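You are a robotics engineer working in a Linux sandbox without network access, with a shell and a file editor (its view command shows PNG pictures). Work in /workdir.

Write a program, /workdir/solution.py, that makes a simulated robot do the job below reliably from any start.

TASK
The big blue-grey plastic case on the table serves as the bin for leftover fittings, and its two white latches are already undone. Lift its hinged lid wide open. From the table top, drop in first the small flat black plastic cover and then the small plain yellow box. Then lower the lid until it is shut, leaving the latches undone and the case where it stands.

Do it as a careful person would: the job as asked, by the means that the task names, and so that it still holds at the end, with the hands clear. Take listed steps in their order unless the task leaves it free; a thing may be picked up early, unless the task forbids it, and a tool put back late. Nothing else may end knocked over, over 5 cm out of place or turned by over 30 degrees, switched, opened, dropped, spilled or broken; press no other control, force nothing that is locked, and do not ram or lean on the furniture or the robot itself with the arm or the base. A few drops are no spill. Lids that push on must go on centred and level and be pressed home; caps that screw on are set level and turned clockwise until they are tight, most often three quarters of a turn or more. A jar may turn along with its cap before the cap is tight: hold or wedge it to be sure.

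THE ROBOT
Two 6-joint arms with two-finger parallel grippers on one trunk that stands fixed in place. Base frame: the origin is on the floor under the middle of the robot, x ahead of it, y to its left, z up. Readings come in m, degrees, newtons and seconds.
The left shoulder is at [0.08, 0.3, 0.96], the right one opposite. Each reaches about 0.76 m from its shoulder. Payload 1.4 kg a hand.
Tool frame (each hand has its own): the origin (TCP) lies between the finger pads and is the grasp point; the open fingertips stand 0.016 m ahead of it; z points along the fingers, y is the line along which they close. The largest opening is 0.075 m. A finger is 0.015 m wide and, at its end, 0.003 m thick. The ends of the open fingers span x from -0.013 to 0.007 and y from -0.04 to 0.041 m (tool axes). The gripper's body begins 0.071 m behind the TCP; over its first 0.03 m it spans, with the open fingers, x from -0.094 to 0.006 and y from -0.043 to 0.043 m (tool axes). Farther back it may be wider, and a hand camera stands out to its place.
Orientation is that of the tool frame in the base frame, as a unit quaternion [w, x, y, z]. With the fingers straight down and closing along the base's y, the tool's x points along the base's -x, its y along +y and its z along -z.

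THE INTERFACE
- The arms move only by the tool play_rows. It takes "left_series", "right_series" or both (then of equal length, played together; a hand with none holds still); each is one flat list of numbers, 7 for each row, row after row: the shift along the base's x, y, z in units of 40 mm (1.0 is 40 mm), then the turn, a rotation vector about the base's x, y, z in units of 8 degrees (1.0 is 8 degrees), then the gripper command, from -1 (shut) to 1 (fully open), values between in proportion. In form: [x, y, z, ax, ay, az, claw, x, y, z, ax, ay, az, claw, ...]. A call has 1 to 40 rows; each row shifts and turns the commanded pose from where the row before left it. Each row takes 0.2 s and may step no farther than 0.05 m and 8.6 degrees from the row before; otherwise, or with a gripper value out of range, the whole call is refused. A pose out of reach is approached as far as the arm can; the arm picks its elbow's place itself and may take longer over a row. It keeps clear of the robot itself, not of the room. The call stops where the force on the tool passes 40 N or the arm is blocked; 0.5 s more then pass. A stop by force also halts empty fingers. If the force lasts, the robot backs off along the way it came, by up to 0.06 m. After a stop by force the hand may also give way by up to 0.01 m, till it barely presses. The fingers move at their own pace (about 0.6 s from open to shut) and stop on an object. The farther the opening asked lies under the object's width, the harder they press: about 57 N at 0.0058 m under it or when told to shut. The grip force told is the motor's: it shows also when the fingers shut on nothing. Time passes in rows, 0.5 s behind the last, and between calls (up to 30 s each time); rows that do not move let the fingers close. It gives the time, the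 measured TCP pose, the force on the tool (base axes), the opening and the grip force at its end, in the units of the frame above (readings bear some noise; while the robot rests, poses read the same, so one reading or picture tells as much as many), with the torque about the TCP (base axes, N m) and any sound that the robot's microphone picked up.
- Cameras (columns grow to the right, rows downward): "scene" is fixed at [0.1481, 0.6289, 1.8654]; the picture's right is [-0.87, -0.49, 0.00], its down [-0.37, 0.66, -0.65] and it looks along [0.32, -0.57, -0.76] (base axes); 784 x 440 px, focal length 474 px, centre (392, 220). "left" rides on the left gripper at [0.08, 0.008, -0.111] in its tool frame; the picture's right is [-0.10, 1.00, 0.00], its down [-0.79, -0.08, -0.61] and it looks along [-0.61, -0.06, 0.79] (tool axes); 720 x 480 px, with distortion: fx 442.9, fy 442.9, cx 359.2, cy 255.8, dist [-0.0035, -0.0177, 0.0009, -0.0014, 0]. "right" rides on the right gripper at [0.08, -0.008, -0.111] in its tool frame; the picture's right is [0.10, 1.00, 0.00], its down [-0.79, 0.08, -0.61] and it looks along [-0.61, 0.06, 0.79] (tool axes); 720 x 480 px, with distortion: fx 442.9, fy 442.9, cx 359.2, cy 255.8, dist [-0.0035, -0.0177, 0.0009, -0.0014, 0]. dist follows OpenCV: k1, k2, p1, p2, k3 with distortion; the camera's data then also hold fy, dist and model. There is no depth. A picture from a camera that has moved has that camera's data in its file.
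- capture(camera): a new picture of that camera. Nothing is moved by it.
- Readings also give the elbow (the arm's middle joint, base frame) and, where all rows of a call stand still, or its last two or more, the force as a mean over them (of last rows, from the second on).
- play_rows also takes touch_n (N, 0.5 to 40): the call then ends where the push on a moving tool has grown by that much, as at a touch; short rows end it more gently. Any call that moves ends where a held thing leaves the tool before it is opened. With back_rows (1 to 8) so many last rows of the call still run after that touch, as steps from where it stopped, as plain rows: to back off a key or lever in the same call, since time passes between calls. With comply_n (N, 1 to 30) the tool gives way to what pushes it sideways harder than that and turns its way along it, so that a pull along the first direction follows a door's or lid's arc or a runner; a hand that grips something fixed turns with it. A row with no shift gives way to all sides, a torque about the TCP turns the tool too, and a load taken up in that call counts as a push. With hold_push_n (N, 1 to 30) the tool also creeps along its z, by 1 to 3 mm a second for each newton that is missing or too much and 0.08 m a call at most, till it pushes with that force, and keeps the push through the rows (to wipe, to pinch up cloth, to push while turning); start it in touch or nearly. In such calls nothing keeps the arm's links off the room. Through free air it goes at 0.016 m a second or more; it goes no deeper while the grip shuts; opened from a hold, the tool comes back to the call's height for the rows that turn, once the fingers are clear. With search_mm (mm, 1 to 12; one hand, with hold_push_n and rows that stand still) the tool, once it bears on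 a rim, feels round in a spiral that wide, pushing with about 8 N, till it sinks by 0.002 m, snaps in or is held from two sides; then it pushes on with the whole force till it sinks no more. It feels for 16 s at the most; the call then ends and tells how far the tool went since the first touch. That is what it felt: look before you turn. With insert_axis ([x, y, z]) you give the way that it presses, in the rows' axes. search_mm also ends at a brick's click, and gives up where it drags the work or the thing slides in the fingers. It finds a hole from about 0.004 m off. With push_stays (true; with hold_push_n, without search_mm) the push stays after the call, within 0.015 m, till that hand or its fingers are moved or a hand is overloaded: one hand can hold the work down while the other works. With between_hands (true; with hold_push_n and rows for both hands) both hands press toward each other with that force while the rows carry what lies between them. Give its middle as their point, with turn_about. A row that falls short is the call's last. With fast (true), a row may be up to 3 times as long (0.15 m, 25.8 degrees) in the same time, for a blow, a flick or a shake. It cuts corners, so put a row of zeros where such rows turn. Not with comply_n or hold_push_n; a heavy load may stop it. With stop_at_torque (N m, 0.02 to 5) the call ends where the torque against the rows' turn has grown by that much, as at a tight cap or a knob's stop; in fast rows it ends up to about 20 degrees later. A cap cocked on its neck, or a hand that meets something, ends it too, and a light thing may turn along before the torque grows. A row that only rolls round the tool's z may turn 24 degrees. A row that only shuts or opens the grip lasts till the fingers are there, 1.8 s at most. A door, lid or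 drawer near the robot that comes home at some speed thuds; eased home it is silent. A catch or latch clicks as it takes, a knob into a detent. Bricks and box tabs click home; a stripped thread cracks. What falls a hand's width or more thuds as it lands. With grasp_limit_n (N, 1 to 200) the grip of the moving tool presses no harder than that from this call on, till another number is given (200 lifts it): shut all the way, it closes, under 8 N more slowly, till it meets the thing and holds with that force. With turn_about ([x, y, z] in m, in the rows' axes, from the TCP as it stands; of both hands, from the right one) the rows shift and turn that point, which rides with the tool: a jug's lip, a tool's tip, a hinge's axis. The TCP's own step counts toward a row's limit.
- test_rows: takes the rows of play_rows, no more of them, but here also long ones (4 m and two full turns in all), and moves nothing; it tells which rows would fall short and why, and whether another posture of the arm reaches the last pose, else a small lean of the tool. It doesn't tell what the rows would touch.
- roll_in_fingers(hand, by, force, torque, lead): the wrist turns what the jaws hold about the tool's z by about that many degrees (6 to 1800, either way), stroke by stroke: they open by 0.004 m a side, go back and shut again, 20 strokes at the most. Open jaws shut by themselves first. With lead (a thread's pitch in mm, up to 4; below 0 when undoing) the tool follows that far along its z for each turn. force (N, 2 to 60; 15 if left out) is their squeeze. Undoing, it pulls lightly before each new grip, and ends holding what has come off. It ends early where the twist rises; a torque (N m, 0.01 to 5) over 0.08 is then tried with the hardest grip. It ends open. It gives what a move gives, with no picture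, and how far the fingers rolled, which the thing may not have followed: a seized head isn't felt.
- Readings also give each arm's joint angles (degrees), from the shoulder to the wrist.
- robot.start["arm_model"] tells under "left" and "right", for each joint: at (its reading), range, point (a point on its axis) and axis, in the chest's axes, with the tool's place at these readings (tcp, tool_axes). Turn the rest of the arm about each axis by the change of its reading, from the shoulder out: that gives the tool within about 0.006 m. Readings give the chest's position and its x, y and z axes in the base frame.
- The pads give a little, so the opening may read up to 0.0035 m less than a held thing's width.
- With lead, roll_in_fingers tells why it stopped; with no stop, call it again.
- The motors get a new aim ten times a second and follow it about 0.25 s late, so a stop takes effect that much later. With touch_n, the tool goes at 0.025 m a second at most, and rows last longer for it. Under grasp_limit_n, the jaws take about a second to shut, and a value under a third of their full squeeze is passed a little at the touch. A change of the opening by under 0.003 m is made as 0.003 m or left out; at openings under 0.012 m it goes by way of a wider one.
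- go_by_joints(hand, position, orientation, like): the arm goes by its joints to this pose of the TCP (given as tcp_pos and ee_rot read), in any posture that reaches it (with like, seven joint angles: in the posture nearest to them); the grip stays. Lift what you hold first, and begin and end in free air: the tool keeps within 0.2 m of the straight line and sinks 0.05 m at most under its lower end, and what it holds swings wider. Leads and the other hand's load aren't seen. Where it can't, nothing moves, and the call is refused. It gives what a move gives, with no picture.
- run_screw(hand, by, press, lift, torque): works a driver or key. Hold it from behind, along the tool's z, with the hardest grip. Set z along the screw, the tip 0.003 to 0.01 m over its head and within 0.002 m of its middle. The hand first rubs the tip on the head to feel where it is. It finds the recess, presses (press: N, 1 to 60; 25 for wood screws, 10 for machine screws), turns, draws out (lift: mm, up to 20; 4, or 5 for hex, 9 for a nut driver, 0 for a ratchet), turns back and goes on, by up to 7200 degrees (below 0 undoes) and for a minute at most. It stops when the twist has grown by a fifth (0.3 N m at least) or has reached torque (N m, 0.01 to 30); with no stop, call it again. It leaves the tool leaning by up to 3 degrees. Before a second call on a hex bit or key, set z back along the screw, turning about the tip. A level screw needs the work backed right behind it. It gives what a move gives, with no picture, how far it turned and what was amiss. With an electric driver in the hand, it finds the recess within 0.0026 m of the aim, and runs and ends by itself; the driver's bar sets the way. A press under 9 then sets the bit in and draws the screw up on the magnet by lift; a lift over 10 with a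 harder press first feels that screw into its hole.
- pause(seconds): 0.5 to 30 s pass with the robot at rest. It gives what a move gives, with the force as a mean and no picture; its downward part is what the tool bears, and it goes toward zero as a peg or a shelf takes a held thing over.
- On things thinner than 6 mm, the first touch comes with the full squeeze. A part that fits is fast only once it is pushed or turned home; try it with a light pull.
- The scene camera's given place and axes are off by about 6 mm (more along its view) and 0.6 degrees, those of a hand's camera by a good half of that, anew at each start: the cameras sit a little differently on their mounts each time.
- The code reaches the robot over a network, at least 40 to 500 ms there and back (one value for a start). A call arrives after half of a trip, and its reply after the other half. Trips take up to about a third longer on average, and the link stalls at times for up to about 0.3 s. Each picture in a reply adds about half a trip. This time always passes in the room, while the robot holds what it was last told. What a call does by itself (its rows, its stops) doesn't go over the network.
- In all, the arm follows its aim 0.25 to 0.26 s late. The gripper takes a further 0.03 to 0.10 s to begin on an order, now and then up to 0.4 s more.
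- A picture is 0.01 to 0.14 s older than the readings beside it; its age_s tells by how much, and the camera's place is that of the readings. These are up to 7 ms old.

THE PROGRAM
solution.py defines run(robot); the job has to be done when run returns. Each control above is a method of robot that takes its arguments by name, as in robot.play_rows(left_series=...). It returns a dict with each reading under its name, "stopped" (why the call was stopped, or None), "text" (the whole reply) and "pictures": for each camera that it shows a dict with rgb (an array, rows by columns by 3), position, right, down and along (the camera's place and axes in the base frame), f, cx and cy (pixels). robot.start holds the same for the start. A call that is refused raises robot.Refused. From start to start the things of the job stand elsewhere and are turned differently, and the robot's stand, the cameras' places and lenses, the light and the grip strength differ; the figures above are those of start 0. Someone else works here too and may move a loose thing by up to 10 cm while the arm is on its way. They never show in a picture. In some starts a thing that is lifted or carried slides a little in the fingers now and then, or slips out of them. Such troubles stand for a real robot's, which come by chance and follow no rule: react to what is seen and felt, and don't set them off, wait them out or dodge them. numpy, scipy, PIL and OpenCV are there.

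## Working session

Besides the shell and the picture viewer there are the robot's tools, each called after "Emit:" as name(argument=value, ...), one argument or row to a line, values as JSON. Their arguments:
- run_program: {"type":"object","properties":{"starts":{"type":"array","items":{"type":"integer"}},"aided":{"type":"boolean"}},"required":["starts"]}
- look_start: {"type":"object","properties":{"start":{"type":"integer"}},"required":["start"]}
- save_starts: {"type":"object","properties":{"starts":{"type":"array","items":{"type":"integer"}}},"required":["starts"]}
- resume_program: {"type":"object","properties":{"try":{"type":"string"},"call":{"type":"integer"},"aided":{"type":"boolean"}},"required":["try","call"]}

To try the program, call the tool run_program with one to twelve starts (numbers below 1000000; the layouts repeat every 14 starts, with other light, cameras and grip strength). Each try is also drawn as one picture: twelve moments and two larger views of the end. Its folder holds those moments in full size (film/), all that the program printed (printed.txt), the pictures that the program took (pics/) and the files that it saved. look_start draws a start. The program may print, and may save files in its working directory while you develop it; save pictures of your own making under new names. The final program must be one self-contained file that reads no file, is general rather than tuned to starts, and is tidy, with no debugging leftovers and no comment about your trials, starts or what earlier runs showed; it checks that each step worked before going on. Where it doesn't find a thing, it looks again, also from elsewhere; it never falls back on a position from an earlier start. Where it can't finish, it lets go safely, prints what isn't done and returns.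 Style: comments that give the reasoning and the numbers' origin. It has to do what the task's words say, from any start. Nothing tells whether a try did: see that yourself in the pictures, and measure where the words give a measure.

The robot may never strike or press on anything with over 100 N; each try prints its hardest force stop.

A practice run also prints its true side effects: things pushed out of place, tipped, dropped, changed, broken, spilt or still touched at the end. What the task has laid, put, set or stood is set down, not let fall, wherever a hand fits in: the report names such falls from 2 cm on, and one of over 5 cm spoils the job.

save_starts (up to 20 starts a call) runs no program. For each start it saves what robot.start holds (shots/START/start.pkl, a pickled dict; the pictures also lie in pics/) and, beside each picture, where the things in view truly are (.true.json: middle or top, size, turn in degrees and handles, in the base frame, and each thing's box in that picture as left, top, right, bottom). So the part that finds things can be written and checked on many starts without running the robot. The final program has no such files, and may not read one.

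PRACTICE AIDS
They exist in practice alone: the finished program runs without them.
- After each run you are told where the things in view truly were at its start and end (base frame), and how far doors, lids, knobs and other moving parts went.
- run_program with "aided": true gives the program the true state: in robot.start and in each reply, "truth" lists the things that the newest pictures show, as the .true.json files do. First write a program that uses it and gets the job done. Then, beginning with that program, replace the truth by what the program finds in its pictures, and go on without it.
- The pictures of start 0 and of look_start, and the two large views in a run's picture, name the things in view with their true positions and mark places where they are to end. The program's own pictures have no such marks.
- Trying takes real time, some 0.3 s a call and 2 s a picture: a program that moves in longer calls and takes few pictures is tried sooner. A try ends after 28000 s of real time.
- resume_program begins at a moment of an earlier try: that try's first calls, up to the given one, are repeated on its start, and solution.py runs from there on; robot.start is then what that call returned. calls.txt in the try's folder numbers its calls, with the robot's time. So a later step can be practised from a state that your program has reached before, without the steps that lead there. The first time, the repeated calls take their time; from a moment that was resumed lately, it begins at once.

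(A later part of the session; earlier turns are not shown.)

```bash
cd /workdir; cat src/a_geom.py src/b_vision.py
```

```text
"""Open the blue case, put in the black cover and then the yellow box, and shut the lid.

Seeing. The case and the two things are modelled as boxes, and their outlines are fitted to the
pictures. The hands truly lie some degrees from where they are read, so a Kalman filter estimates
the errors of joints and cameras along with the case's place, and each fine move follows a look
from the hand that makes it.

The lid. Only a tab at its front edge gives a hold on the shut lid, and no arm can follow that tab
all the way up. So one finger of the right hand lifts the tab a little, the left hand takes the
lid's side edge loosely between its fingers and swings it open. Shutting is the same backwards.

The things. Grasps, and places low in the case to let go at, are searched for among the poses that
the joints allow. A thing that has been moved or has slipped is looked for and taken again.

Lengths are in metres and angles in degrees, unless a comment says otherwise.
"""
import itertools
from collections import namedtuple
from contextlib import suppress
from functools import partial
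from statistics import median_low

import cv2
import numpy as np
from scipy.ndimage import map_coordinates
from scipy.spatial.transform import Rotation

X, Y, Z = np.eye(3)


class Trouble(Exception):
    """A step did not work."""


# ---------------------------------------------------------------- geometry

class Pose:
    """A rigid motion, or an array of them: a @ b chains two, and a(points) applies one."""

    def __init__(self, rot=np.eye(3), pos=(0, 0, 0)):
        self.rot, self.pos = np.asarray(rot, float), np.asarray(pos, float)
        if self.rot.shape[:-1] != self.pos.shape:
            self.pos = self.pos + np.zeros(self.rot.shape[:-1])
            self.rot = self.rot + np.zeros(self.pos.shape + (3,))

    def __getitem__(self, index):
        return Pose(self.rot[index], self.pos[index])

    def __matmul__(self, other):
        return Pose(self.rot @ other.rot, (self.rot @ other.pos[..., None])[..., 0] + self.pos)

    def __call__(self, points):
        pos = self.pos if np.ndim(points) == 1 else self.pos[..., None, :]
        return np.asarray(points) @ self.rot.swapaxes(-1, -2) + pos

    def inv(self):
        return Pose(self.rot.swapaxes(-1, -2)) @ Pose(pos=-self.pos)

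    def moved(self, step):
        """Shifted by step[:3] and turned by step[3:] about its own origin, in the outer axes."""
        turned = Rotation.from_rotvec(step[..., 3:], degrees=True).as_matrix() @ self.rot
        return Pose(turned, self.pos + step[..., :3])

    def step_to(self, other):
        turned = Rotation.from_matrix(other.rot @ self.rot.swapaxes(-1, -2)).as_rotvec(degrees=True)
        return np.concatenate([other.pos - self.pos, turned], -1)


def shift(x, y, z):
    return Pose(pos=np.stack(np.broadcast_arrays(x, y, z), -1))


def turn(axis, angle):
    cross, angle = np.cross(np.eye(3), axis), np.radians(angle)[..., None, None]
    return Pose(np.eye(3) + np.sin(angle) * cross + (1 - np.cos(angle)) * (cross @ cross))


def pointing(heading, lean, roll):
    """A tool that leans from straight down toward a compass heading, rolled about its own z."""
    return turn(Z, heading) @ turn(Y, 180 - lean) @ turn(Z, roll)


def yaw_of(pose):
    return np.degrees(np.arctan2(pose.rot[1, 0], pose.rot[0, 0]))


def combinations(*choices):
    """One flat array for each list of choices, which together hold every combination."""
    return [grid.ravel() for grid in np.meshgrid(*choices, indexing="ij")]


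# A box with half these sizes and edges rounded by `radius`. It is `marked` if it has the colour
# by which the thing is told from its surroundings.
Box = namedtuple("Box", "pose half radius marked", defaults=(0, False))


def box(xs, ys, zs, radius=0, marked=False):
    spans = np.sort([xs, ys, zs])
    return Box(shift(*spans.mean(1)), (spans[:, 1] - spans[:, 0]) / 2, radius, marked)


def placed(pose, boxes):
    return [b._replace(pose=pose @ b.pose) for b in boxes]


def surface(b):
    """Points of a box: its corners, and the middles of its edges, its faces and itself."""
    return b.pose(np.array(list(itertools.product((-1, 0, 1), repeat=3))) * b.half)


def distances(boxes, points):
    """Each point's distance from the nearest box; below zero inside one."""
    columns = np.ascontiguousarray(points.reshape(-1, 3).T)
    nearest = np.inf
    for b in boxes:
        out = abs(b.pose.rot.T @ (columns - b.pose.pos[:, None])) - b.half[:, None]
        distance = np.linalg.norm(np.maximum(out, 0), axis=0) + np.minimum(out.max(0), 0)
        nearest = np.minimum(nearest, distance)
    return nearest.reshape(points.shape[:-1])


# ---------------------------------------------------------------- the things

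# The sizes in this section are measured on the things themselves; where they stand is seen anew.
TABLE = 0.88

# `rests` holds the half sizes for each way in which a thing can rest, the upright one last: the
# cover is 80 x 40 x 16 mm and the box 78 x 42 x 30 mm. `contrast` is the step in its colour map
# between the thing and the table in poor light.
Thing = namedtuple("Thing", "name colour rests radius contrast")
COVER = Thing("black cover", "black", ((0.04, 0.02, 0.008), (0.04, 0.008, 0.02)), 0.003, 0.7)
YELLOW_BOX = Thing("yellow box", "yellow",
                   ((0.039, 0.021, 0.015), (0.039, 0.015, 0.021), (0.021, 0.015, 0.039)), 0.002, 0.5)

# The case's frame stands on the table under its middle, with y from the latches to the hinge.
HINGE = np.array([0, 0.148, 0.101])
LID_STOP = 100                      # the lid opens no farther
INSIDE = np.array([0.187, 0.137])   # from the middle to the walls
CONTENTS = 0.025                    # height of the fittings that lie in it


def lid_pose(angle):
    return shift(*HINGE) @ turn(X, -angle) @ shift(*-HINGE)


def case_body():
    """The blue tub, its white label, and the two white latches, which stand out when undone."""
    boxes = [box((-0.195, 0.195), (-0.144, 0.144), (0, 0.1), 0.005, True),
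             box((-0.044, 0.044), (-0.1455, -0.14), (0.0265, 0.05))]
    undone = shift(0, -0.146, 0.074) @ turn(X, 80)
    for xs in ((-0.1325, -0.088), (0.088, 0.1325)):
        boxes += placed(undone, [box(xs, (-0.008, 0.001), (-0.003, 0.055), 0.001),
                                 box(xs, (-0.023, 0.0105), (0.052, 0.058), 0.001)])
    return boxes


def case_lid(angle):
    """The blue lid, and the tab that stands out 16 mm from its front edge."""
    return placed(lid_pose(angle), [box((-0.197, 0.197), (-0.144, 0.146), (0.104, 0.1245), 0.006, True),
                                    box((-0.0415, 0.0415), (-0.1605, -0.138), (0.108, 0.118), 0.004)])


def open_case(angle):
    """The case with four walls in place of the solid tub, for a hand that reaches into it."""
    walls = [box((side * INSIDE[0], side * 0.195), (-0.145, 0.145), (0, 0.1)) for side in (-1, 1)]
    walls += [box((-0.195, 0.195), (side * INSIDE[1], side * 0.145), (0, 0.1)) for side in (-1, 1)]
    return walls + case_body()[1:] + case_lid(angle)


# The table with all that stands on it within reach, but for the case: nothing there is 10 cm high.
CLUTTER = box((0, 2), (-2, 2), (0, TABLE + 0.1))


# ---------------------------------------------------------------- the arms' build

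# From the robot's arm model. The joints are counted here as heading, shoulder, elbow and wrist
# pitch (each from straight on), sideways tilt and roll. The limits lie a few degrees inside the
# true ones, and the elbow never straightens, where the arm could not follow a row.
BASES = {"left": np.array([0.06, 0.3, 0.96]), "right": np.array([0.06, -0.3, 0.96])}
SHOULDER_OUT = 0.02
LINKS = np.array([0.264, 0.2522, 0.074])
WRIST_TO_TCP = np.array([0.0442, 0, 0.1663])
JOINT_LOW = np.array([-140, -85, 22, -71, -84, -114])
JOINT_HIGH = np.array([140, 115, 157, 99, 84, 114])

# From the gripper's description, in the tool's axes.
OPENING = 0.075
FINGERTIP = 0.016
CAMERA = np.array([0.08, 0, -0.111])
# Sections of a finger, which widens from its given tip to the given body: z, least x, thickness.
FINGER = np.array([(0.016, -0.009, 0.003), (0, -0.014, 0.007), (-0.02, -0.028, 0.012),
                   (-0.04, -0.055, 0.017), (-0.062, -0.094, 0.023)])


def arm_points(hand, q):
    """Shoulder, elbow, end of the forearm and wrist."""
    pitch = np.radians(np.cumsum(q[..., 1:4], -1))
    links = LINKS[:, None] * np.stack([np.sin(pitch), 0 * pitch, np.cos(pitch)], -1)
    return BASES[hand] + turn(Z, q[..., 0])(np.cumsum(np.insert(links, 0, SHOULDER_OUT * X, -2), -2))


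def forward(hand, q):
    """The tool's pose for these joint angles."""
    wrist = turn(Z, q[..., 0]) @ turn(Y, q[..., 1:4].sum(-1)) @ turn(X, -q[..., 4]) @ turn(Z, q[..., 5])
    return Pose(wrist.rot, arm_points(hand, q)[..., -1, :]) @ shift(*WRIST_TO_TCP)


def inverse(hand, pose):
    """Joint angles for a tool pose. Out of reach they come with a straight elbow."""
    x, y, z = np.moveaxis(pose(-WRIST_TO_TCP) - BASES[hand], -1, 0)
    heading = np.arctan2(y, x)
    tool = turn(Z, -np.degrees(heading)) @ pose
    ahead, aside, upward = np.moveaxis(tool.rot[..., 2], -1, 0)
    pitch, side = np.arctan2(ahead, upward) % (2 * np.pi), np.arcsin(np.clip(aside, -1, 1))
    upper, fore, last = LINKS
    out, up = np.hypot(x, y) - SHOULDER_OUT - last * np.sin(pitch), z - last * np.cos(pitch)
    elbow = np.arccos(np.clip((out**2 + up**2 - upper**2 - fore**2) / (2 * upper * fore), -1, 1))
    shoulder = np.arctan2(out, up) - np.arctan2(fore * np.sin(elbow), upper + fore * np.cos(elbow))
    rest = (turn(X, np.degrees(side)) @ turn(Y, -np.degrees(pitch)) @ tool).rot
    roll = np.arctan2(rest[..., 1, 0], rest[..., 0, 0])
    return np.degrees(np.stack([heading, shoulder, elbow, pitch - shoulder - elbow, side, roll], -1))


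def joint_room(q):
    return np.minimum(q - JOINT_LOW, JOINT_HIGH - q).min(-1)


def finger_points(opening, side):
    return np.array([(x, side * (opening / 2 + y), z) for z, back, thick in FINGER
                     for x in np.linspace(back, 0.007, 2 + int(-back / 0.02)) for y in (0, thick)])


def hand_points(opening):
    """Points on the fingers, the gripper's body, and the camera with its bracket."""
    body = itertools.product(np.linspace(-0.094, 0.006, 5), (-0.045, 0, 0.045), (-0.071, -0.1))
    camera = CAMERA + 0.02 * np.r_[np.eye(3), -np.eye(3), [(-1.5, 0, 0), (-3, 0, 0)]]
    return np.vstack([finger_points(opening, -1), finger_points(opening, 1), list(body), camera])


def link_ends(hand, q):
    """The arm's middle line, from the shoulder to the gripper's motor."""
    return np.concatenate([arm_points(hand, q), forward(hand, q)([(-0.044, 0, -0.12)])], -2)


def arm_parts(hand, q, opening, from_own_camera):
    """Clouds of points whose convex hulls cover the arm in a picture."""
    tool = forward(hand, q)
    if from_own_camera:
        rail = box((-0.09, 0.009), (-0.065, 0.065), (-0.085, -0.06))
        return [tool(finger_points(opening, side)) for side in (-1, 1)] + [tool(surface(rail))]
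    ends, ball = link_ends(hand, q), 0.05 * np.r_[np.eye(3), -np.eye(3)]
    return [tool(hand_points(opening))] + [np.r_[a + ball, b + ball] for a, b in zip(ends, ends[1:])]


def arm_boxes(hand, q):
    """The arm as an obstacle to the other one; the robot keeps their middles about 0.15 apart."""
    ends = np.r_[link_ends(hand, q), [forward(hand, q).pos]]
    return [Box(Pose(Rotation.align_vectors([b - a], [Z])[0].as_matrix(), (a + b) / 2),
                0.1 + np.linalg.norm(b - a) / 2 * Z) for a, b in zip(ends, ends[1:])]


# ---------------------------------------------------------------- pictures

def colour_maps(rgb):
    """For each colour sought, a map that steps up by about 1 from the table onto such a thing.

    They are made of logarithms, so that the brightness of the light drops out; the 12 grey
    levels that are added keep the grain of dark parts small."""
    channels = np.log(cv2.GaussianBlur(rgb.astype(np.float32), (0, 0), 0.8) + 12).transpose(2, 0, 1)
    red, green, blue = channels
    tint = blue - red
    grey = (abs(tint) < 0.2) & (green > np.median(green))  # table, walls and floor show the cast
    bluish = np.clip(tint - (np.median(tint[grey]) if grey.any() else 0), -0.12, 0.3) / 0.25
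    return {"blue": bluish,
            "dark blue": bluish - 0.6 * red,
            "yellow": np.clip(np.minimum(red, green) - blue - 0.2, 0, 0.8) / 0.8,
            "black": (channels.min(0) - 2 * channels.max(0)) / 0.6}  # dark and without colour


class View:
    """A picture without distortion. `free` marks where the robot does not hide the scene."""

    def __init__(self, picture, name, q):
        self.name, self.q = name, q
        axes = np.array([picture["right"], picture["down"], picture["along"]]).T
        self.pose = self.told = Pose(Rotation.from_matrix(axes).as_matrix(), picture["position"])
        self.focal = np.array([picture["f"], picture.get("fy", picture["f"])])
        self.centre = np.array([picture["cx"], picture["cy"]]) - 0.5  # arrays count pixel centres
        rgb = np.asarray(picture["rgb"])
        if "dist" in picture:
            lens = np.r_[np.c_[np.diag(self.focal), self.centre], [Z]]
            maps = cv2.initUndistortRectifyMap(lens, np.array(picture["dist"], float), None, lens,
                                               rgb.shape[1::-1], cv2.CV_32FC1)
            rgb = cv2.remap(rgb, *maps, cv2.INTER_LINEAR, borderMode=cv2.BORDER_REPLICATE)
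        self.maps = colour_maps(rgb)
        self.free = np.pad(np.ones(np.subtract(rgb.shape[:2], 2), np.float32), 1)

    def project(self, points):
        seen = self.pose.inv()(points)
        return seen[..., :2] / np.maximum(seen[..., 2:], 1e-3) * self.focal + self.centre

    def hide(self, points):
        """Mask the hull of these points, and 6 pixels round it."""
        if self.pose.inv()(points)[:, 2].max() > 0.02:
            hull = cv2.convexHull(np.clip(self.project(points), -5e3, 5e3).astype(np.int32))
            cv2.fillConvexPoly(self.free, hull, 0)
            cv2.polylines(self.free, [hull], True, 0, 12)

    def shows(self, pixels):
        return sample(self.free, pixels) > 0.99


def sample(image, pixels):
    return map_coordinates(image, [pixels[..., 1], pixels[..., 0]], order=1, mode="nearest")


def ray_depths(boxes, eye, targets):
    """For each box, how far along each ray (1 is at its target) the ray enters it."""
    depths = []
    for b in boxes:
        start, way = b.pose.inv()(eye), (targets - eye) @ b.pose.rot + 1e-12
        half = b.half - 0.3 * b.radius  # a sharp box that reaches as far as the rounded edges do
        ends = np.array([(-half - start) / way, (half - start) / way])
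        enter, leave = ends.min(0).max(-1), ends.max(0).min(-1)
        depths.append(np.where((0 < enter) & (enter < leave), enter, np.inf))
    return np.array(depths)


def outline(boxes, eye, spacing):
    """Points on the visible borders of the marked boxes, and the way to the marked side."""
< truncated lines 331-354 >
...s])
    return points[keep], (normals * np.where(marked[owners], -1, 1)[:, None])[keep]


# The bends of a shut finger's border as its own camera sees it, measured in the tool's axes.
FINGER_OUTLINE = 1e-3 * np.array([(5.5, 18.4, -36.1), (6.1, 7.3, -10.9), (5.3, 3.3, 16.5),
                                  (7.1, -0.4, 11.9), (-4.2, -0.6, 11.9), (-34.1, -0.1, -26.9)])


def finger_outline(opening, eye, spacing):
    points, inward = [], []
    for side in (-1, 1):
        bends = (FINGER_OUTLINE + opening / 2 * Y) * (1, side, 1)
        for a, b in zip(bends, bends[1:]):
            count = max(3, int(np.linalg.norm(b - a) / spacing))
            normal = np.cross(b - a, a - eye)
            points += list(np.linspace(a, b, count + 2)[1:-1])
            inward += [normal * np.sign(normal @ (bends.mean(0) - a)) / np.linalg.norm(normal)] * count
    return np.array(points), np.array(inward)


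def projected_outline(view, shape, pose, spacing):
    """A shape's border in this pose: its own points, their pixels, and the way in from each."""
    points, inward = shape(pose.inv()(view.pose.pos), spacing)
    ahead = (view.pose.inv() @ pose)(points)[:, 2] > 0.03
    points, inward = points[ahead], inward[ahead]
    pixels = view.project(pose(points))
    inward = view.project(pose(points + 1e-3 * inward)) - pixels
    return points, pixels, inward / (np.linalg.norm(inward, axis=1, keepdims=True) + 1e-9)


def find_edges(view, colour, pixels, inward, band):
    """Where the colour rises most within `band` pixels of each point, by how much, and if in view."""
    offsets = np.arange(-band - 2, band + 2.1, 0.5)
    lines = pixels[:, None] + offsets[:, None] * inward[:, None]
    sideways = inward[:, None, ::-1] * (1.5, -1.5)
    profile = np.mean([sample(view.maps[colour], lines + k * sideways) for k in (-1, 0, 1)], 0)
    free = view.shows(lines)
    free = free[:, 8:] & free[:, :-8]  # the rise is taken over 4 pixels, the width of a soft edge
    rise, offsets = (profile[:, 8:] - profile[:, :-8]) * free, offsets[4:-4]
    peak = offsets[(rise * (1 - 0.3 * (offsets / band) ** 2)).argmax(1)]  # rather the nearer edge
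    rise *= abs(offsets - peak[:, None]) <= 2
    strength = rise.max(1)
    crest = np.maximum(rise - 0.7 * strength[:, None], 1e-9)
    return crest @ offsets / crest.sum(1), strength, free[:, len(offsets) // 2]


# `matches` counts the border's points that lie on an edge, `share` is their part of those in view,
# and `weight` is the information (inverse covariance) that the picture gives about the pose.
Fit = namedtuple("Fit", "pose matches share weight")


def refine(view, colour, shape, pose, expected, spread, spacing):
    """Pull the outline onto the picture's edges by Gauss-Newton steps, in a narrowing band."""
    nudges, pull = np.diag([1e-4] * 3 + [1e-2] * 3), np.linalg.inv(spread)
    for band in (12, 9, 7, 5, 3, 3):
        points, pixels, inward = projected_outline(view, shape, pose, spacing)
        if len(points) < 8:
            return Fit(pose, 0, 0, None)
        miss, strength, seen = find_edges(view, colour, pixels, inward, band)
        slopes = ((view.project(pose.moved(nudges)(points)) - pixels) * inward).sum(2).T / nudges.sum(1)
        step = np.zeros(6)
        for _ in range(4):
            # Rises under 0.08 are grain. A clear edge counts as good to 2.5 pixels, since its
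            # neighbours err alike, and one far from the others' fit belongs to something else.
            trust = np.clip((strength - 0.08) / 0.25, 0, 1) / 2.5**2
            trust /= (1 + ((miss - slopes @ step) / (0.4 * band)) ** 2) ** 2
            weight = slopes.T * trust @ slopes
            step = np.linalg.solve(weight + pull, slopes.T @ (trust * miss) + pull @ pose.step_to(expected))
        pose = pose.moved(step)
    matches = int((seen & (strength > 0.15) & (abs(miss - slopes @ step) < 2)).sum())
    return Fit(pose, matches, matches / max(seen.sum(), 1), weight)


def fit_outline(view, colour, shape, expected, spread, spacing, tries=5):
    """The pose near `expected` (covariance `spread`) in which the shape best explains the picture.

    Refining only reaches 12 pixels, so it also begins from the best of many random poses."""
    points, _, inward = projected_outline(view, shape, expected, 2 * spacing)
    guesses = [expected]
    if len(points):
        steps = np.random.default_rng(0).multivariate_normal(np.zeros(6), 1.5 * spread, 4000)
        pixels = view.project(expected.moved(steps)(points))
        soft = cv2.GaussianBlur(view.maps[colour], (0, 0), 3)
        inside, outside = pixels + 7 * inward, pixels - 7 * inward
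        rise = np.minimum(sample(soft, inside) - sample(soft, outside), 1)
        score = (rise * view.shows(inside) * view.shows(outside)).sum(1)
        for _ in range(tries):
            best = score.argmax()
            guesses.append(expected.moved(steps[best]))
            score[np.linalg.norm(pixels - pixels[best], axis=2).mean(1) < 8] = -np.inf
    fits = [refine(view, colour, shape, guess, expected, spread, spacing) for guess in guesses]
    best = max(fits, key=lambda fit: fit.matches)
    return refine(view, colour, shape, best.pose, expected, spread, spacing)


# A grid over all that the arms reach, from well in front of the robot's own black stand on.
GRID = 0.005
GRID_X, GRID_Y = np.meshgrid(np.arange(0.25, 1.0, GRID), np.arange(-0.55, 0.65, GRID))


def from_above(view, colour, height):
    """A colour map as it would look from straight above if all of it lay at this height."""
    points = shift(GRID_X, GRID_Y, height).pos
    pixels = view.project(points)
    return points, sample(view.maps[colour], pixels), view.shows(pixels)


def spot_case(view):
    """A first guess of the case's pose: the blue patch of its size with the least blue round it."""
    points, blue, free = from_above(view, "blue", TABLE + 0.1)
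    blue = np.where(free, np.clip(2 * blue - 1, -1, 1), 0).astype(np.float32)
    cells = shift(*np.meshgrid(*[np.arange(-60, 61) * GRID] * 2), 0).pos
    guesses = []
    for yaw in range(0, 180, 5):
        beyond = (abs(turn(Z, -yaw)(cells)) - case_body()[0].half).max(-1)
        pattern = np.select([beyond <= 0, beyond <= 0.04], [1, -1]).astype(np.float32)
        score = cv2.filter2D(blue, -1, pattern, borderType=cv2.BORDER_CONSTANT)
        middle = points.reshape(-1, 3)[score.argmax()] * (1, 1, 0) + TABLE * Z
        faces_robot = turn(Z, yaw)(Y) @ (middle - BASES["right"]) > 0  # else its tab is out of reach
        guesses.append((score.max(), shift(*middle) @ turn(Z, yaw if faces_robot else yaw - 180)))
    return max(guesses, key=lambda guess: guess[0])[1]


def contrasts(view, thing, poses, half):
    """For boxes in these poses: how well the thing's colour ends at their borders (1 at best)."""
    middle = view.project(poses.pos)[..., None, :]
    arms = (view.project(poses(np.diag(half))) - view.project(poses(-np.diag(half)))) / 2
    # A small box shows as a hexagon: two sides run along each axis, set off by the other two.
    crossed = arms[..., None, 0] * arms[..., None, :, 1] - arms[..., None, 1] * arms[..., None, :, 0]
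    sides = np.sign(crossed) @ arms
    rim = np.concatenate([sign * sides + part * arms for sign in (-1, 1) for part in (-0.6, 0, 0.6)], -2)
    inside, outside = middle + 0.75 * rim, middle + 1.25 * rim
    rise = sample(view.maps[thing.colour], inside) - sample(view.maps[thing.colour], outside)
    rise = np.minimum(rise / thing.contrast, 1) * view.shows(inside) * view.shows(outside)
    length = np.tile(np.linalg.norm(arms, axis=-1), 6)
    return (rise * length).sum(-1) / length.sum(-1)


# A thing in full view scores SURE even if its shadow spoils one long side, a third of its border.
# Half of the border is worth another look.
Sighting = namedtuple("Sighting", "score box")
LIKELY, SURE = 0.55, 0.7


def spot_thing(view, thing, scenery):
    """The best match for the thing at rest on the table, or None if nothing looks like it."""
    guesses = []
    for half in map(np.array, thing.rests):
        points, shade, free = from_above(view, thing.colour, TABLE + half[2])
        points = points[free & (shade - cv2.blur(shade, (21, 21)) > 0.25)]  # stands out within 10 cm
        points = points[(ray_depths(scenery, view.pose.pos, points).min(0) > 1)
                        & (distances(scenery, points) > half[1])
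                        & (np.linalg.norm(points - view.pose.pos, axis=1) < 0.45)]
        if not len(points):
            continue
        index, yaw = combinations(range(len(points)), range(0, 180, 15))
        poses = Pose(pos=points[index]) @ turn(Z, yaw)
        score = contrasts(view, thing, poses, half)
        for _ in range(3):
            best = score.argmax()
            if score[best] > LIKELY:
                guesses.append(Sighting(score[best], Box(poses[best], half, thing.radius, True)))
            score[np.linalg.norm(poses.pos - poses.pos[best], axis=1) < 0.04] = 0
    guesses.sort(key=lambda guess: -guess.score)
    sightings = [examine(view, thing, guess.box, 0.006) for guess in guesses[:5]]
    return max((seen for seen in sightings if seen.score > LIKELY), key=lambda seen: seen.score, default=None)


def examine(view, thing, guess, doubt):
    """Fit the thing's outline near a guess. The score counts matched edge and contrast alike."""
    shape = partial(outline, [guess._replace(pose=Pose())])
    spread = np.diag([doubt, doubt, 0.004, 0.7, 0.7, 12]) ** 2  # height and tilt: the camera's error
    fit = fit_outline(view, thing.colour, shape, guess.pose, spread, 0.003)
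    matched = fit.matches / max(len(projected_outline(view, shape, fit.pose, 0.003)[0]), 1)
    level = Pose(pos=fit.pose.pos) @ turn(Z, yaw_of(fit.pose))
    return Sighting((matched + contrasts(view, thing, fit.pose, guess.half)) / 2, guess._replace(pose=level))


def same_place(a, b, within=0.02):
    """Whether two sightings can be of one box at rest; each is good to about 5 mm and 3 degrees."""
    x, y, *_, yaw = a.pose.step_to(b.pose)
    return (a.half == b.half).all() and np.hypot(x, y) < within and abs((yaw + 90) % 180 - 90) < 12


# ---------------------------------------------------------------- what is where

class Estimate:
    """A Kalman filter over the case's place and the errors of the cameras' mounts and the joints."""

    CASE = slice(0, 3)  # x, y and yaw
    MOUNT = {"scene": slice(3, 9), "left": slice(9, 15), "right": slice(15, 21)}
    JOINTS = {"left": slice(21, 27), "right": slice(27, 33)}

    def __init__(self):
        # The case's doubt is that of spot_case. The mounts' errors are the given ones, and those
        # of the joints add up to the given 2 to 6 degrees at the hand.
        scene_camera, hand_camera = [0.006] * 3 + [0.6] * 3, [0.0022] * 3 + [0.35] * 3
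        joints = [1, 1.5, 1.5, 2.5, 2.5, 2.5]
        self.sigma = np.array([0.025, 0.025, 4] + scene_camera + 2 * hand_camera + 2 * joints)
        self.state, self.spread = np.zeros(len(self.sigma)), np.diag(self.sigma**2)

    def case(self, state=None):
        x, y, yaw = (self.state if state is None else state)[self.CASE]
        return shift(x, y, TABLE) @ turn(Z, yaw)

    def offsets(self, hand):
        """What to add to an arm's readings to get its true joint angles."""
        return self.state[self.JOINTS[hand]]

    def guess_case(self, pose):
        self.state[self.CASE] = *pose.pos[:2], yaw_of(pose)
        self.spread[self.CASE] = self.spread[:, self.CASE] = 0
        self.loosen(self.CASE, self.sigma[self.CASE])

    def loosen(self, part, sigmas):
        self.spread[part, part] += np.diag(sigmas) ** 2

    def loosen_case(self):
        """Working the lid may nudge the case by a few millimetres."""
        self.loosen(self.CASE, [0.003, 0.003, 0.8])

    def camera(self, view, state):
        """Where the camera truly was for this view, going by this state."""
        pose = view.told @ Pose().moved(state[self.MOUNT[view.name]])
        if view.name in self.JOINTS:
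            true = forward(view.name, view.q + state[self.JOINTS[view.name]])
            pose = true @ forward(view.name, view.q).inv() @ pose
        return pose

    def correct(self, view):
        view.pose = self.camera(view, self.state)

    def learn(self, view, colour, shapes, where, spacing, least_share):
        """Fit each shape near the pose where(state), and correct the state by the one that fits best.

        Returns that shape's key, or None if none of them fits."""
        self.correct(view)
        expected = where(self.state)

        def apparent(state):
            return expected.step_to(view.pose @ self.camera(view, state).inv() @ where(state))

        slopes = np.array([apparent(self.state + n) / n.sum() for n in np.diag(self.sigma / 100)]).T
        spread = slopes @ self.spread @ slopes.T + np.diag([0.001] * 3 + [0.15] * 3) ** 2  # model error
        tries = 5 if len(shapes) == 1 else 1
        fits = {key: fit_outline(view, colour, shape, expected, spread, spacing, tries)
                for key, shape in shapes.items()}
        scores = {key: fit.matches * fit.share for key, fit in fits.items()}
        best = median_low(key for key in scores if scores[key] >= 0.96 * max(scores.values()))
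        fit = fits[best]
        if fit.matches < 40 or fit.share < least_share:
            return None
        gain = self.spread @ slopes.T @ np.linalg.inv(spread)
        remaining = np.linalg.inv(np.linalg.inv(spread) + fit.weight)
        self.state += gain @ expected.step_to(fit.pose)
        self.spread -= gain @ (spread - remaining) @ gain.T
        self.correct(view)
        return best

    def see_fingers(self, view, opening):
        """The fingers in a hand's own picture tell how its camera sits; False if they don't fit."""
        def tool(state):
            return forward(view.name, view.q + state[self.JOINTS[view.name]])

        shapes = {opening: partial(finger_outline, opening)}
        return self.learn(view, "black", shapes, tool, 0.003, 0.55) is not None

    def see_case(self, view, lid_angles):
        """The one of these lid angles at which the view shows the case, or None."""
        if view.name in self.JOINTS:
            self.loosen(self.JOINTS[view.name], [0.2] * 6)  # their errors change with the posture
        self.loosen(self.CASE, [0.0005, 0.0005, 0.1])
        spacing = 7 * np.linalg.norm(self.case().pos - view.pose.pos) / view.focal[0]  # 7 pixels
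        shapes = {angle: partial(outline, case_body() + case_lid(angle)) for angle in lid_angles}
        # Seen at a glancing angle the lid mirrors the wall and is only darker than it, not bluer.
        # Shadows are darker too, so darkness is the second choice and has to fit better.
        for colour, least_share in (("blue", 0.55), ("dark blue", 0.7)):
            angle = self.learn(view, colour, shapes, self.case, spacing, least_share)
            if angle is not None:
                return angle
        return None
```

```bash
cd /workdir; cat src/e_job.py | sed -n 1,290p
```

```text
# ---------------------------------------------------------------- the job

# The two holds on the lid, as tool poses in the case's frame; `out` draws the hand back from it.
# Their headings and leans are those that keep the wrists inside their limits all the way.
def hook(angle, out=0.0):
    """The open right hand, with the tip of its lower finger 1 cm under the tab."""
    tip = lid_pose(angle)((-0.015, -0.151 - out, 0.108))
    return Pose(pos=tip) @ pointing(85, 76, 90) @ shift(0.001, OPENING / 2, -FINGERTIP)


def over_tab(angle):
    """The same finger on top of the lid, 2 cm behind its front edge."""
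    return shift(0, 0.03, 0.022) @ hook(angle)


def cage(angle, out=0.0):
    """The left hand, with one finger over and one under the lid's left edge, 22 cm from the hinge."""
    return lid_pose(angle) @ shift(-0.1665 - out, -0.072, 0.114) @ pointing(5, 90, 90)


HANDOVER = 24    # the gap beside the left hand is then 9 cm, enough for its lower finger and body
DIP = 2.1        # the hook goes in this much under the lid's angle: 11 mm under the tab
WIDE_OPEN = 88   # from here on the lid stands by itself
ANY_ANGLE = (*range(0, WIDE_OPEN, 10), *range(WIDE_OPEN, LID_STOP + 1, 2))
NEARLY_SHUT = (0, 1, 2, 4, 7, 10, 15, 20)
SQUEEZE = 12     # newtons: many times either thing's weight, and no harm to a light box

# Tool poses in the case's frame from which each hand's camera sees most of the case.
OVERVIEW = {"left": shift(-0.26, -0.05, 0.22) @ pointing(0, 40, 0),
            "right": shift(0.03, -0.42, 0.19) @ pointing(80, 25, 0)}
# Joint angles from which it sees the table ahead, from high above anything on it.
LOOKOUT = {"left": np.array([-15, -30, 82, 93, 0, 0]), "right": np.array([30, -20, 72, 93, 0, 0])}
# Places in the case's frame to look at for a thing: before the case first, then all round it
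# as far as the arms reach. A look covers about 10 cm to each side.
SEARCH = [(0.03, -0.29), (-0.05, -0.23), (0.15, -0.25), (-0.03, -0.38), (-0.15, -0.28), (0.27, -0.2),
          (0.12, -0.35), (-0.26, -0.12), (0.29, -0.05), (-0.27, 0.05)]


class Job:
    def __init__(self, robot):
        self.robot, self.estimate = robot, Estimate()
        self.arms = {hand: Arm(robot, self.estimate, hand) for hand in BASES}
        self.left, self.right = self.arms["left"], self.arms["right"]
        self.case = self.estimate.case
        self.lid = None              # its angle, once the case is found
        self.calibrated = {"scene"}  # cameras whose mounts need no look at the fingers any more
        self.on_table = {}           # each thing's box, as last seen
        self.missed = None           # the last of those boxes that a hand did not find there
        self.seen_at = []            # every place on the table where a thing has been
        self.in_case = []            # the room that the things take up in the case
        self.holding = None          # the grasp on the thing that is being carried
        self.rng = np.random.default_rng(0)

    # ---- seeing

    def picture(self, name):
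        """A new view from this camera, with the robot's own parts masked."""
        at_rest = self.robot.pause(seconds=0.5)  # pictures are a little older than their readings
        for arm in self.arms.values():
            arm.read(at_rest)
        own = self.arms.get(name)
        view = View(self.robot.capture(camera=name)["pictures"][name], name, own and own.q)
        if name not in self.calibrated and self.estimate.see_fingers(view, own.opening):
            self.calibrated.add(name)
        self.estimate.correct(view)
        for arm in self.arms.values():
            for part in arm_parts(arm.hand, arm.angles(), arm.opening, arm is own):
                view.hide(part)
        return view

    def sees_case(self, view, lid_angles=None):
        """Whether the view shows the case with its lid at one of these angles; if so, note which."""
        angle = self.estimate.see_case(view, [self.lid] if lid_angles is None else lid_angles)
        if angle is not None:
            self.lid = angle
        return angle is not None

    def look_at(self, target, hands=BASES, unlike=None):
        """A view of this point from whichever of these hands sees it best, or None if none can."""
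        options = {hand: viewpoint(hand, target, self.scenery(), unlike, self.rng) for hand in hands}
        hand = min(options, key=lambda hand: options[hand][0])
        if options[hand][0] == np.inf:
            return None
        arm = self.take_turn(hand)
        arm.grip = OPENING
        self.go(arm, options[hand][1])
        return self.picture(hand)

    def survey(self, arm, lid_angles=None):
        """See the case with this hand's camera, from other places if need be."""
        self.go_by_case(arm, OVERVIEW[arm.hand])
        if self.sees_case(self.picture(arm.hand), lid_angles):
            return
        for x in (-0.12, 0, -0.19):  # along its front edge
            view = self.look_at(self.case()((x, -0.14, 0.11)), [arm.hand])
            if view and self.sees_case(view, lid_angles):
                return
        raise Trouble(f"the {arm.hand} hand's camera does not make out the case")

    def find_case(self):
        for arm in self.arms.values():
            if arm.pose().pos[2] < TABLE + 0.1:  # up first, so as not to sweep over the table
                arm.slide(shift(0, 0, 0.1) @ arm.pose())
            arm.swing([PARKED[arm.hand]])
        for name in ("scene", "left", "right"):
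            if name in self.arms:
                self.arms[name].swing([LOOKOUT[name]])
            view = self.picture(name)
            if name in self.arms:
                self.arms[name].swing([PARKED[name]])
            self.estimate.guess_case(spot_case(view))
            if self.sees_case(view, [0]):
                return
        raise Trouble("the case is not to be seen")

    def measure_lid(self):
        """Find how far the lid is open, with both hands away from it."""
        self.estimate.loosen_case()
        self.park(self.left)
        self.park(self.right)
        if not self.sees_case(self.picture("scene"), ANY_ANGLE):
            self.survey(self.left, ANY_ANGLE)

    # ---- getting about

    def scenery(self):
        return placed(self.case(), open_case(self.lid))

    def around(self, thing):
        """What a hand has to keep clear of when it reaches for this thing."""
        return self.scenery() + [b for other, b in self.on_table.items() if other != thing]

    def go(self, arm, goal, load=(), **options):
        """Swing to these joint angles, above all that may stand on the table and clear of the case."""
        points = np.vstack([hand_points(max(arm.opening, arm.grip)), *load])
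        other = self.arms[OTHER[arm.hand]]
        obstacles = self.scenery() + [CLUTTER] + arm_boxes(other.hand, other.q)
        arm.swing(route(arm.hand, arm.angles(), goal, points, obstacles), **options)

    def go_by_case(self, arm, pose):
        arm.grip = OPENING
        self.go(arm, inverse(arm.hand, self.case() @ pose))

    def lift(self, arm, points, obstacles):
        """Rise to the height of travel: directly if that is free, else back along the fingers first."""
        ways = [way_out(arm.hand, arm.pose(), back, points) for back in (0, 0.03, 0.06)]
        costs = tightness(arm.hand, np.array(ways), points, obstacles) + (0, 0.005, 0.01)
        arm.swing(ways[costs.argmin()][1:], 3, pace=0.025)

    def park(self, arm):
        if abs(arm.angles() - PARKED[arm.hand]).max() > 10:
            self.go(arm, PARKED[arm.hand])

    def take_turn(self, hand):
        """One arm works over the table at a time."""
        self.park(self.arms[OTHER[hand]])
        return self.arms[hand]

    # ---- the lid

    def lead(self, arm, hold, start, end, pace):
        """Move a hand along the lid's arc, in steps of 2 degrees."""
        angles = np.linspace(start, end, int(abs(end - start) / 2) + 2)[1:]
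        arm.follow(inverse(arm.hand, self.case() @ hold(angles)), pace=pace)

    def angle_at(self, arm, hold):
        """The lid angle that this hand stands at, or None if it is over 3 cm from that hold's arc."""
        angles = np.arange(-5, LID_STOP + 5, 0.2)
        gaps = np.linalg.norm((self.case() @ hold(angles)).pos - arm.pose().pos, axis=1)
        return angles[gaps.argmin()] if gaps.min() < 0.03 else None

    def hook_angle(self):
        """The angle of a lid that rests on the right hand's lower fingertip."""
        _, y, z = (self.case().inv() @ self.right.pose())((0, -OPENING / 2, FINGERTIP)) - HINGE
        return np.degrees(np.arctan2(z, -y)) - 1.3  # the tab's underside is 7 mm over the hinge

    def approach_tab(self, lid_angles):
        """Bring the right hand before the tab, with two looks on the way; False if both fail."""
        self.go_by_case(self.right, hook(max(self.lid, 8), 0.1))
        seen = False
        for above, out in ((1, 0.075), (-1.5, 0.035)):
            self.right.slide(self.case() @ hook(self.lid + above, out))
            seen |= self.sees_case(self.picture("right"), lid_angles)
        return seen

    def lift_by_tab(self):
        """Put the hook under the tab and lift the lid to the handover. Returns the angle asked.

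        The soft arm trails what is asked by about 1 degree for each newton that the lid takes."""
        asked = self.lid - DIP
        self.right.slide(self.case() @ hook(asked), pace=0.01)
        self.right.settle(self.case() @ hook(asked))
        while (missing := HANDOVER - self.hook_angle()) > 1:
            if asked - self.hook_angle() > 25:
                raise Trouble("the lid does not give way")
            step = min(missing, 8)
            self.lead(self.right, hook, asked, asked + step, 0.01)
            asked += step
        return asked

    def lower_by_tab(self, start):
        """Ease the lid home, lower the hook until it is free of the tab, and draw it out."""
        self.lead(self.right, hook, start, min(start, 6), 0.01)
        self.lead(self.right, hook, min(start, 6), -DIP, 0.005)
        self.right.settle(self.case() @ hook(-DIP), 0.003)
        self.right.slide(self.case() @ hook(-1.5, 0.04), pace=0.015)
        self.right.slide(self.case() @ hook(4, 0.09))
        self.lid = 0

    def unhook(self, start, lid):
        """Take the hook from under a lid that the left hand has taken over at this angle."""
        self.lead(self.right, hook, start, lid - 4, 0.01)
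        self.right.slide(self.case() @ hook(lid - 4, 0.08))

    def enter_cage(self):
        """Put the left fingers round the lid's edge; False if a light pinch does not find it there.

        The edge is about 25 mm thick. With play between the fingers, the hinge alone guides it."""
        self.left.slide(self.case() @ cage(self.lid), pace=0.015)
        self.left.set_grip(0, grasp_limit_n=5)
        found = 0.014 < self.left.opening < 0.036
        self.left.set_grip(0.042)
        if not found:
            self.leave_cage(self.lid)
        return found

    def leave_cage(self, angle):
        self.left.set_grip(OPENING)
        self.left.slide(self.case() @ cage(angle, 0.09))

    def swing_open(self):
        """Lead the lid in the left hand to just short of its stop, and leave it standing."""
        self.lead(self.left, cage, self.lid, LID_STOP - 1, 0.015)
        self.lid = LID_STOP - 1
        self.leave_cage(self.lid)

    def take_shut_lid(self):
        """Lift the lid by its tab and hand it over to the left hand; False if that fails."""
        self.survey(self.right)
        self.survey(self.left)
        self.go_by_case(self.left, cage(HANDOVER, 0.08))
        self.sees_case(self.picture("left"))
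        if not self.approach_tab([self.lid]):
            return False
        asked = self.lift_by_tab()
        self.lid = self.hook_angle()
        self.sees_case(self.picture("left"), [0, *self.lid + np.arange(-6, 5, 2)])
        if self.lid == 0 or not self.enter_cage():
            self.lower_by_tab(asked)
            return False
        handover, self.lid = self.lid, self.lid + 10  # off the hook, yet under its upper finger
        self.lead(self.left, cage, handover, self.lid, 0.01)
        self.unhook(asked, handover)
        return True

    def take_open_lid(self):
        """Take a lid that stands open into the left hand; False if that fails."""
        self.park(self.right)
        self.survey(self.left)
        self.lid = min(self.lid, LID_STOP - 3)
        self.go_by_case(self.left, cage(self.lid, 0.08))
        return self.enter_cage()

    def open_lid(self):
        for _ in range(3):
            if self.take_shut_lid() if self.lid < HANDOVER else self.take_open_lid():
                self.swing_open()
            self.measure_lid()
            if self.lid >= WIDE_OPEN:
                return
        raise Trouble("the lid does not stay open")

    def lower_lid(self):
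        """Lower the lid with the left hand, take it over by its tab and ease it home."""
        self.survey(self.right)
        if not self.take_open_lid():
            return
        self.lead(self.left, cage, self.lid, HANDOVER, 0.015)
        self.left.set_grip(OPENING)
        self.lid = HANDOVER - 6  # it sinks with the lower finger
        self.estimate.loosen_case()
        self.approach_tab(self.lid + np.arange(-3, 4))  # unseen will do: there is room under it now
        asked = self.lift_by_tab()
        self.leave_cage(HANDOVER)
        self.lower_by_tab(asked)

    def press_lid(self):
        """Press down a lid that its weight does not shut; asking 10 degrees too far gives 10 N."""
```

```bash
cd /workdir; cat src/e_job.py | sed -n 290,510p; cat src/d_arm.py
```

```text
        """Press down a lid that its weight does not shut; asking 10 degrees too far gives 10 N."""
        self.go_by_case(self.right, over_tab(self.lid + 12))
        self.lead(self.right, over_tab, self.lid + 12, -10, 0.01)
        self.lead(self.right, over_tab, -10, 12, 0.02)

    def shut_lid(self):
        for _ in range(4):
            if self.lid > HANDOVER + 10:
                self.lower_lid()
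            elif self.lid > 0:
                self.press_lid()
            self.measure_lid()
            if self.lid < HANDOVER:  # a narrow gap only shows from near
                self.survey(self.right, NEARLY_SHUT)
                self.park(self.right)
            if self.lid == 0:
                return
        raise Trouble("the lid does not shut")

    # ---- the two things

    def find(self, thing, near=None):
        """Note where the thing rests on the table; False if it is nowhere to be seen.

        Something of its colour on the floor can pass for it in one view, but not at the same
        place from a second side. So each sighting gets up to three more looks."""
        places = [self.case()((x, y, 0.02)) for x, y in SEARCH]
        for place in places if near is None else [near, *places]:
            earlier, eye = None, None
            for _ in range(4):
                view = self.look_at(place, unlike=eye)
                if view is None:
                    break
                self.sees_case(view)
                seen = spot_thing(view, thing, placed(self.case(), case_body() + case_lid(self.lid)))
                if seen is None:
                    break
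                if earlier and same_place(earlier.box, seen.box) and max(earlier.score, seen.score) > SURE:
                    self.on_table[thing] = max(earlier, seen, key=lambda each: each.score).box
                    self.seen_at.append(self.on_table[thing].pose.pos)
                    return True
                earlier, eye, place = seen, view.pose.pos, seen.box.pose.pos
        self.on_table.pop(thing, None)
        return False

    def choose_grasp(self, thing):
        """The easiest grasp and its spot in the case, or two Nones if there is no such pair."""
        plans = [(grasp, spot_in_case(grasp, self.case(), self.scenery() + self.in_case))
                 for hand in BASES for grasp in grasps(hand, self.on_table[thing], self.around(thing))]
        return min((plan for plan in plans if plan[1].cost < 1),
                   key=lambda plan: plan[0].cost + plan[1].cost, default=(None, None))

    def reach(self, thing, grasp):
        """Bring the fingers to the thing. Returns the pose there, or None if it has been moved.

        A last look from just before it takes out the errors that the arm has in this posture.
        A shift of over 2 cm means that it has been moved, unless it is then found where it was."""
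        arm, resting = self.take_turn(grasp.hand), self.on_table[thing]
        arm.grip = grasp.opening
        self.go(arm, grasp.way[-1])
        arm.swing(grasp.way[-2:1:-1], 3)
        seen = examine(self.picture(arm.hand), thing, resting, 0.01)
        unmoved = self.missed is not None and same_place(self.missed, resting)
        if seen.score < LIKELY or not same_place(resting, seen.box, 0.04 if unmoved else 0.02):
            print(f"The {thing.name} is not where it was seen.")
            self.missed = resting
            arm.swing(grasp.way[3:], 3)
            return None
        goal = seen.box.pose @ resting.pose.inv() @ grasp.pose
        short = goal @ shift(0, 0, -0.008)  # the lag is mended before the fingertips near the table
        arm.slide(goal @ shift(0, 0, -0.025), pace=0.015)
        arm.slide(short, pace=0.01)
        arm.settle(short, 0.002)
        arm.settle(goal)
        return goal

    def pull_clear(self, thing):
        """Drag a flat thing out from what hems it in, under the shut fingertips; False if it can't be."""
        obstacles = self.around(thing)
        under_case = self.case()(surface(box((-0.165, 0.165), (-0.115, 0.115), (0, 0))))  # 3 cm may overhang
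        pull, plan = best_drag(self.on_table[thing], np.r_[self.seen_at, under_case], obstacles)
        if plan is None:
            return False
        arm, goal = self.arms[plan.hand], self.reach(thing, plan)
        if goal is not None:
            arm.slide(shift(0, 0, -0.015) @ goal, pace=0.005)  # about 5 N on the soft arm
            arm.settle(shift(*pull) @ arm.pose(), 0.005, rounds=2)  # the pull, then what friction held back
            self.lift(arm, hand_points(0), obstacles)
        return True

    def grips_something(self, arm):
        """Shut the fingers: both things are thicker than 8 mm every way."""
        arm.set_grip(0, grasp_limit_n=SQUEEZE)
        return arm.opening > 0.008

    def release(self, grasp):
        arm = self.arms[grasp.hand]
        arm.set_grip(grasp.width + RELEASE)
        self.holding = None
        self.lift(arm, hand_points(arm.grip), self.scenery())

    def carry(self, thing, grasp, spot):
        """Take the thing from between the fingers into the case, and let go of it there.

        Returns whether it was held all the way, and where it last was."""
        arm, load = self.arms[grasp.hand], surface(grasp.held)
        held = self.grips_something(arm) and abs(arm.opening - grasp.width) < 0.007  # across, not askew
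        if held:
            self.holding = grasp
            try:
                self.lift(arm, np.r_[hand_points(grasp.width), load], self.around(thing))
                self.go(arm, spot.way[-1], [load], step=3, pace=0.025)
                arm.swing(spot.way[-2::-1], 2, pace=0.015)
            except Stopped:  # a slip stops the move, too
                if self.grips_something(arm):
                    raise
            held = self.grips_something(arm)
        if not held:
            print(f"The {thing.name} {'slipped out of' if self.holding else 'is not well in'} the fingers.")
        last_place = (arm.pose() @ grasp.held.pose).pos
        self.release(grasp)
        if held and self.grips_something(arm):
            self.holding = grasp
            raise Trouble(f"the {thing.name} stays in the fingers")
        return held, last_place

    def stow(self, thing):
        """Get the thing from the table into the case, whatever happens to it on the way."""
        place = self.on_table[thing].pose.pos if thing in self.on_table else None
        over_case, pulls = False, 0
        for _ in range(10):
            if not self.find(thing, place):
                if over_case:  # it slipped above the case and lies nowhere round it
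                    break
                raise Trouble(f"the {thing.name} is not to be seen")
            place, over_case = self.on_table[thing].pose.pos, False
            grasp, spot = self.choose_grasp(thing)
            # A grasp that costs over 0.04 is both tight and skew.
            if (grasp is None or grasp.cost > 0.04) and pulls < 3 and self.pull_clear(thing):
                pulls += 1
            elif grasp is None:
                raise Trouble(f"no hand can get round the {thing.name}")
            elif self.reach(thing, grasp) is not None:
                delivered, place = self.carry(thing, grasp, spot)
                if delivered:
                    break
                over_case = (abs(self.case().inv()(place)[:2]) < INSIDE + 0.03).all()
                place[2] = TABLE + 0.02
        else:
            raise Trouble(f"the {thing.name} could not be held")
        self.on_table.pop(thing, None)
        self.in_case.append(Box(shift(*place[:2], TABLE + CONTENTS), np.array([0.035, 0.035, 0.02])))

    def stow_cover(self):
        self.find(YELLOW_BOX)  # so as not to knock it over
        self.stow(COVER)

    # ---- when a step fails

    def put_back(self):
        """Set a thing that is still held down where it was taken from."""
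        if grasp := self.holding:
            arm, load = self.arms[grasp.hand], surface(grasp.held)
            self.lift(arm, np.r_[hand_points(grasp.width), load], self.scenery())
            self.go(arm, grasp.way[-1], [load], step=3, pace=0.025)
            arm.swing(grasp.way[-2::-1], 2, pace=0.01)
            self.release(grasp)

    def leave_lid(self):
        """Take a lid that rests on a hand to where it stays by itself: wide open, or shut."""
        caged, hooked = self.angle_at(self.left, cage), self.angle_at(self.right, hook)
        if caged is None:
            if hooked is not None:
                self.lower_by_tab(hooked)
            return
        if hooked is not None:
            self.unhook(hooked, min(hooked, caged - 6))
        self.lid = caged
        self.swing_open()

    def rise(self):
        for arm in self.arms.values():
            self.lift(arm, hand_points(arm.opening), self.scenery())

    def let_go(self):
        """Leave everything at rest and take the hands away, as far as each part of that can be done."""
        for part in (self.put_back, self.leave_lid, self.rise, self.measure_lid):
            with suppress(Trouble, self.robot.Refused):
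                part()

    def manage(self, step):
        """Do a step, a second time if it fails; False, with the hands clear, if it fails again."""
        for _ in range(2):
            try:
                step()
                return True
            except (Trouble, self.robot.Refused) as trouble:
                print(f"Trouble: {trouble}.")
                if self.lid is not None:  # else the hands have not been near anything yet
                    self.let_go()
        return False


def run(robot):
    job = Job(robot)
    steps = [("find the case", job.find_case),
             ("open the lid", job.open_lid),
             ("put in the black cover", job.stow_cover),
             ("put in the yellow box", partial(job.stow, YELLOW_BOX)),
             ("shut the lid", job.shut_lid)]
    while steps and job.manage(steps[0][1]):
        steps.pop(0)
    if steps:
        print("Not done:", "; ".join(name for name, _ in steps))
    else:
        print("Done: the cover and the box are in the case, and its lid is shut.")


# ---------------------------------------------------------------- moving

class Stopped(Trouble):
    """A move ended before its last row."""


class Arm:
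    """One arm. `told` and `q` are as read, `aim` is the commanded pose and `grip` the opening asked.

    `pace` is in metres a row, and a row takes 0.2 s."""

    def __init__(self, robot, estimate, hand):
        self.robot, self.estimate, self.hand = robot, estimate, hand
        self.read(robot.start)
        self.aim, self.grip = self.told, OPENING

    def read(self, reply):
        w, *xyz = reply[self.hand + "_ee_rot"]
        self.told = Pose(Rotation.from_quat([*xyz, w]).as_matrix(), reply[self.hand + "_tcp_pos"])
        self.q = inverse(self.hand, self.told)
        self.opening = reply[self.hand + "_width"]

    def angles(self):
        """The true joint angles, as far as they are known."""
        return self.q + self.estimate.offsets(self.hand)

    def pose(self):
        return forward(self.hand, self.angles())

    def play(self, readings, pace=0.045, **options):
        """Send the motors through these joint readings. Rows count in 40 mm and 8 degrees, 40 a call."""
        rows, turn_pace = [], min(8, 400 * pace)
        for q in readings:
            step = self.aim.step_to(forward(self.hand, q))
            self.aim = self.aim.moved(step)
            count = int(max(np.linalg.norm(step[:3]) / pace, np.linalg.norm(step[3:]) / turn_pace)) + 1
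            rows += [[*step[:3] / count / 0.04, *step[3:] / count / 8, 2 * self.grip / OPENING - 1]] * count
        for first in range(0, len(rows), 40):
            series = np.ravel(rows[first:first + 40]).tolist()
            reply = self.robot.play_rows(**{self.hand + "_series": series}, **options)
            self.read(reply)
            if reply["stopped"] or "out of reach" in reply["text"]:
                self.aim = self.told  # as the robot has it after a stop
                raise Stopped(f"the {self.hand} arm was stopped: {reply['stopped'] or 'out of reach'}")

    def set_grip(self, opening, **options):
        self.grip = np.clip(opening, 0, OPENING)
        self.play([inverse(self.hand, self.aim)] * 3, **options)

    def follow(self, path, **options):
        """Move through these true joint angles, using up the limits' margin if need be."""
        if joint_room(np.array(path)).min() < -4:
            raise Trouble(f"the {self.hand} arm cannot reach where it has to")
        self.play(np.array(path) - self.estimate.offsets(self.hand), **options)

    def swing(self, stops, step=5, **options):
        """Move to each of these joint angles in turn, with all joints in step."""
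        stops = [self.angles(), *stops]
        self.follow(np.concatenate([between(a, b, step) for a, b in zip(stops, stops[1:])]), **options)

    def slide(self, goal, **options):
        """Move the tool along a straight line."""
        self.follow(inverse(self.hand, straight(self.pose(), goal)), **options)

    def settle(self, goal, tolerance=0.0015, rounds=4):
        """Friction and weight leave each joint short of its aim: ask for what is missing on top."""
        for _ in range(rounds):
            if np.linalg.norm(self.pose().pos - goal.pos) < tolerance:
                break
            self.play([inverse(self.hand, self.aim) + inverse(self.hand, goal) - self.angles()], pace=0.01)
```

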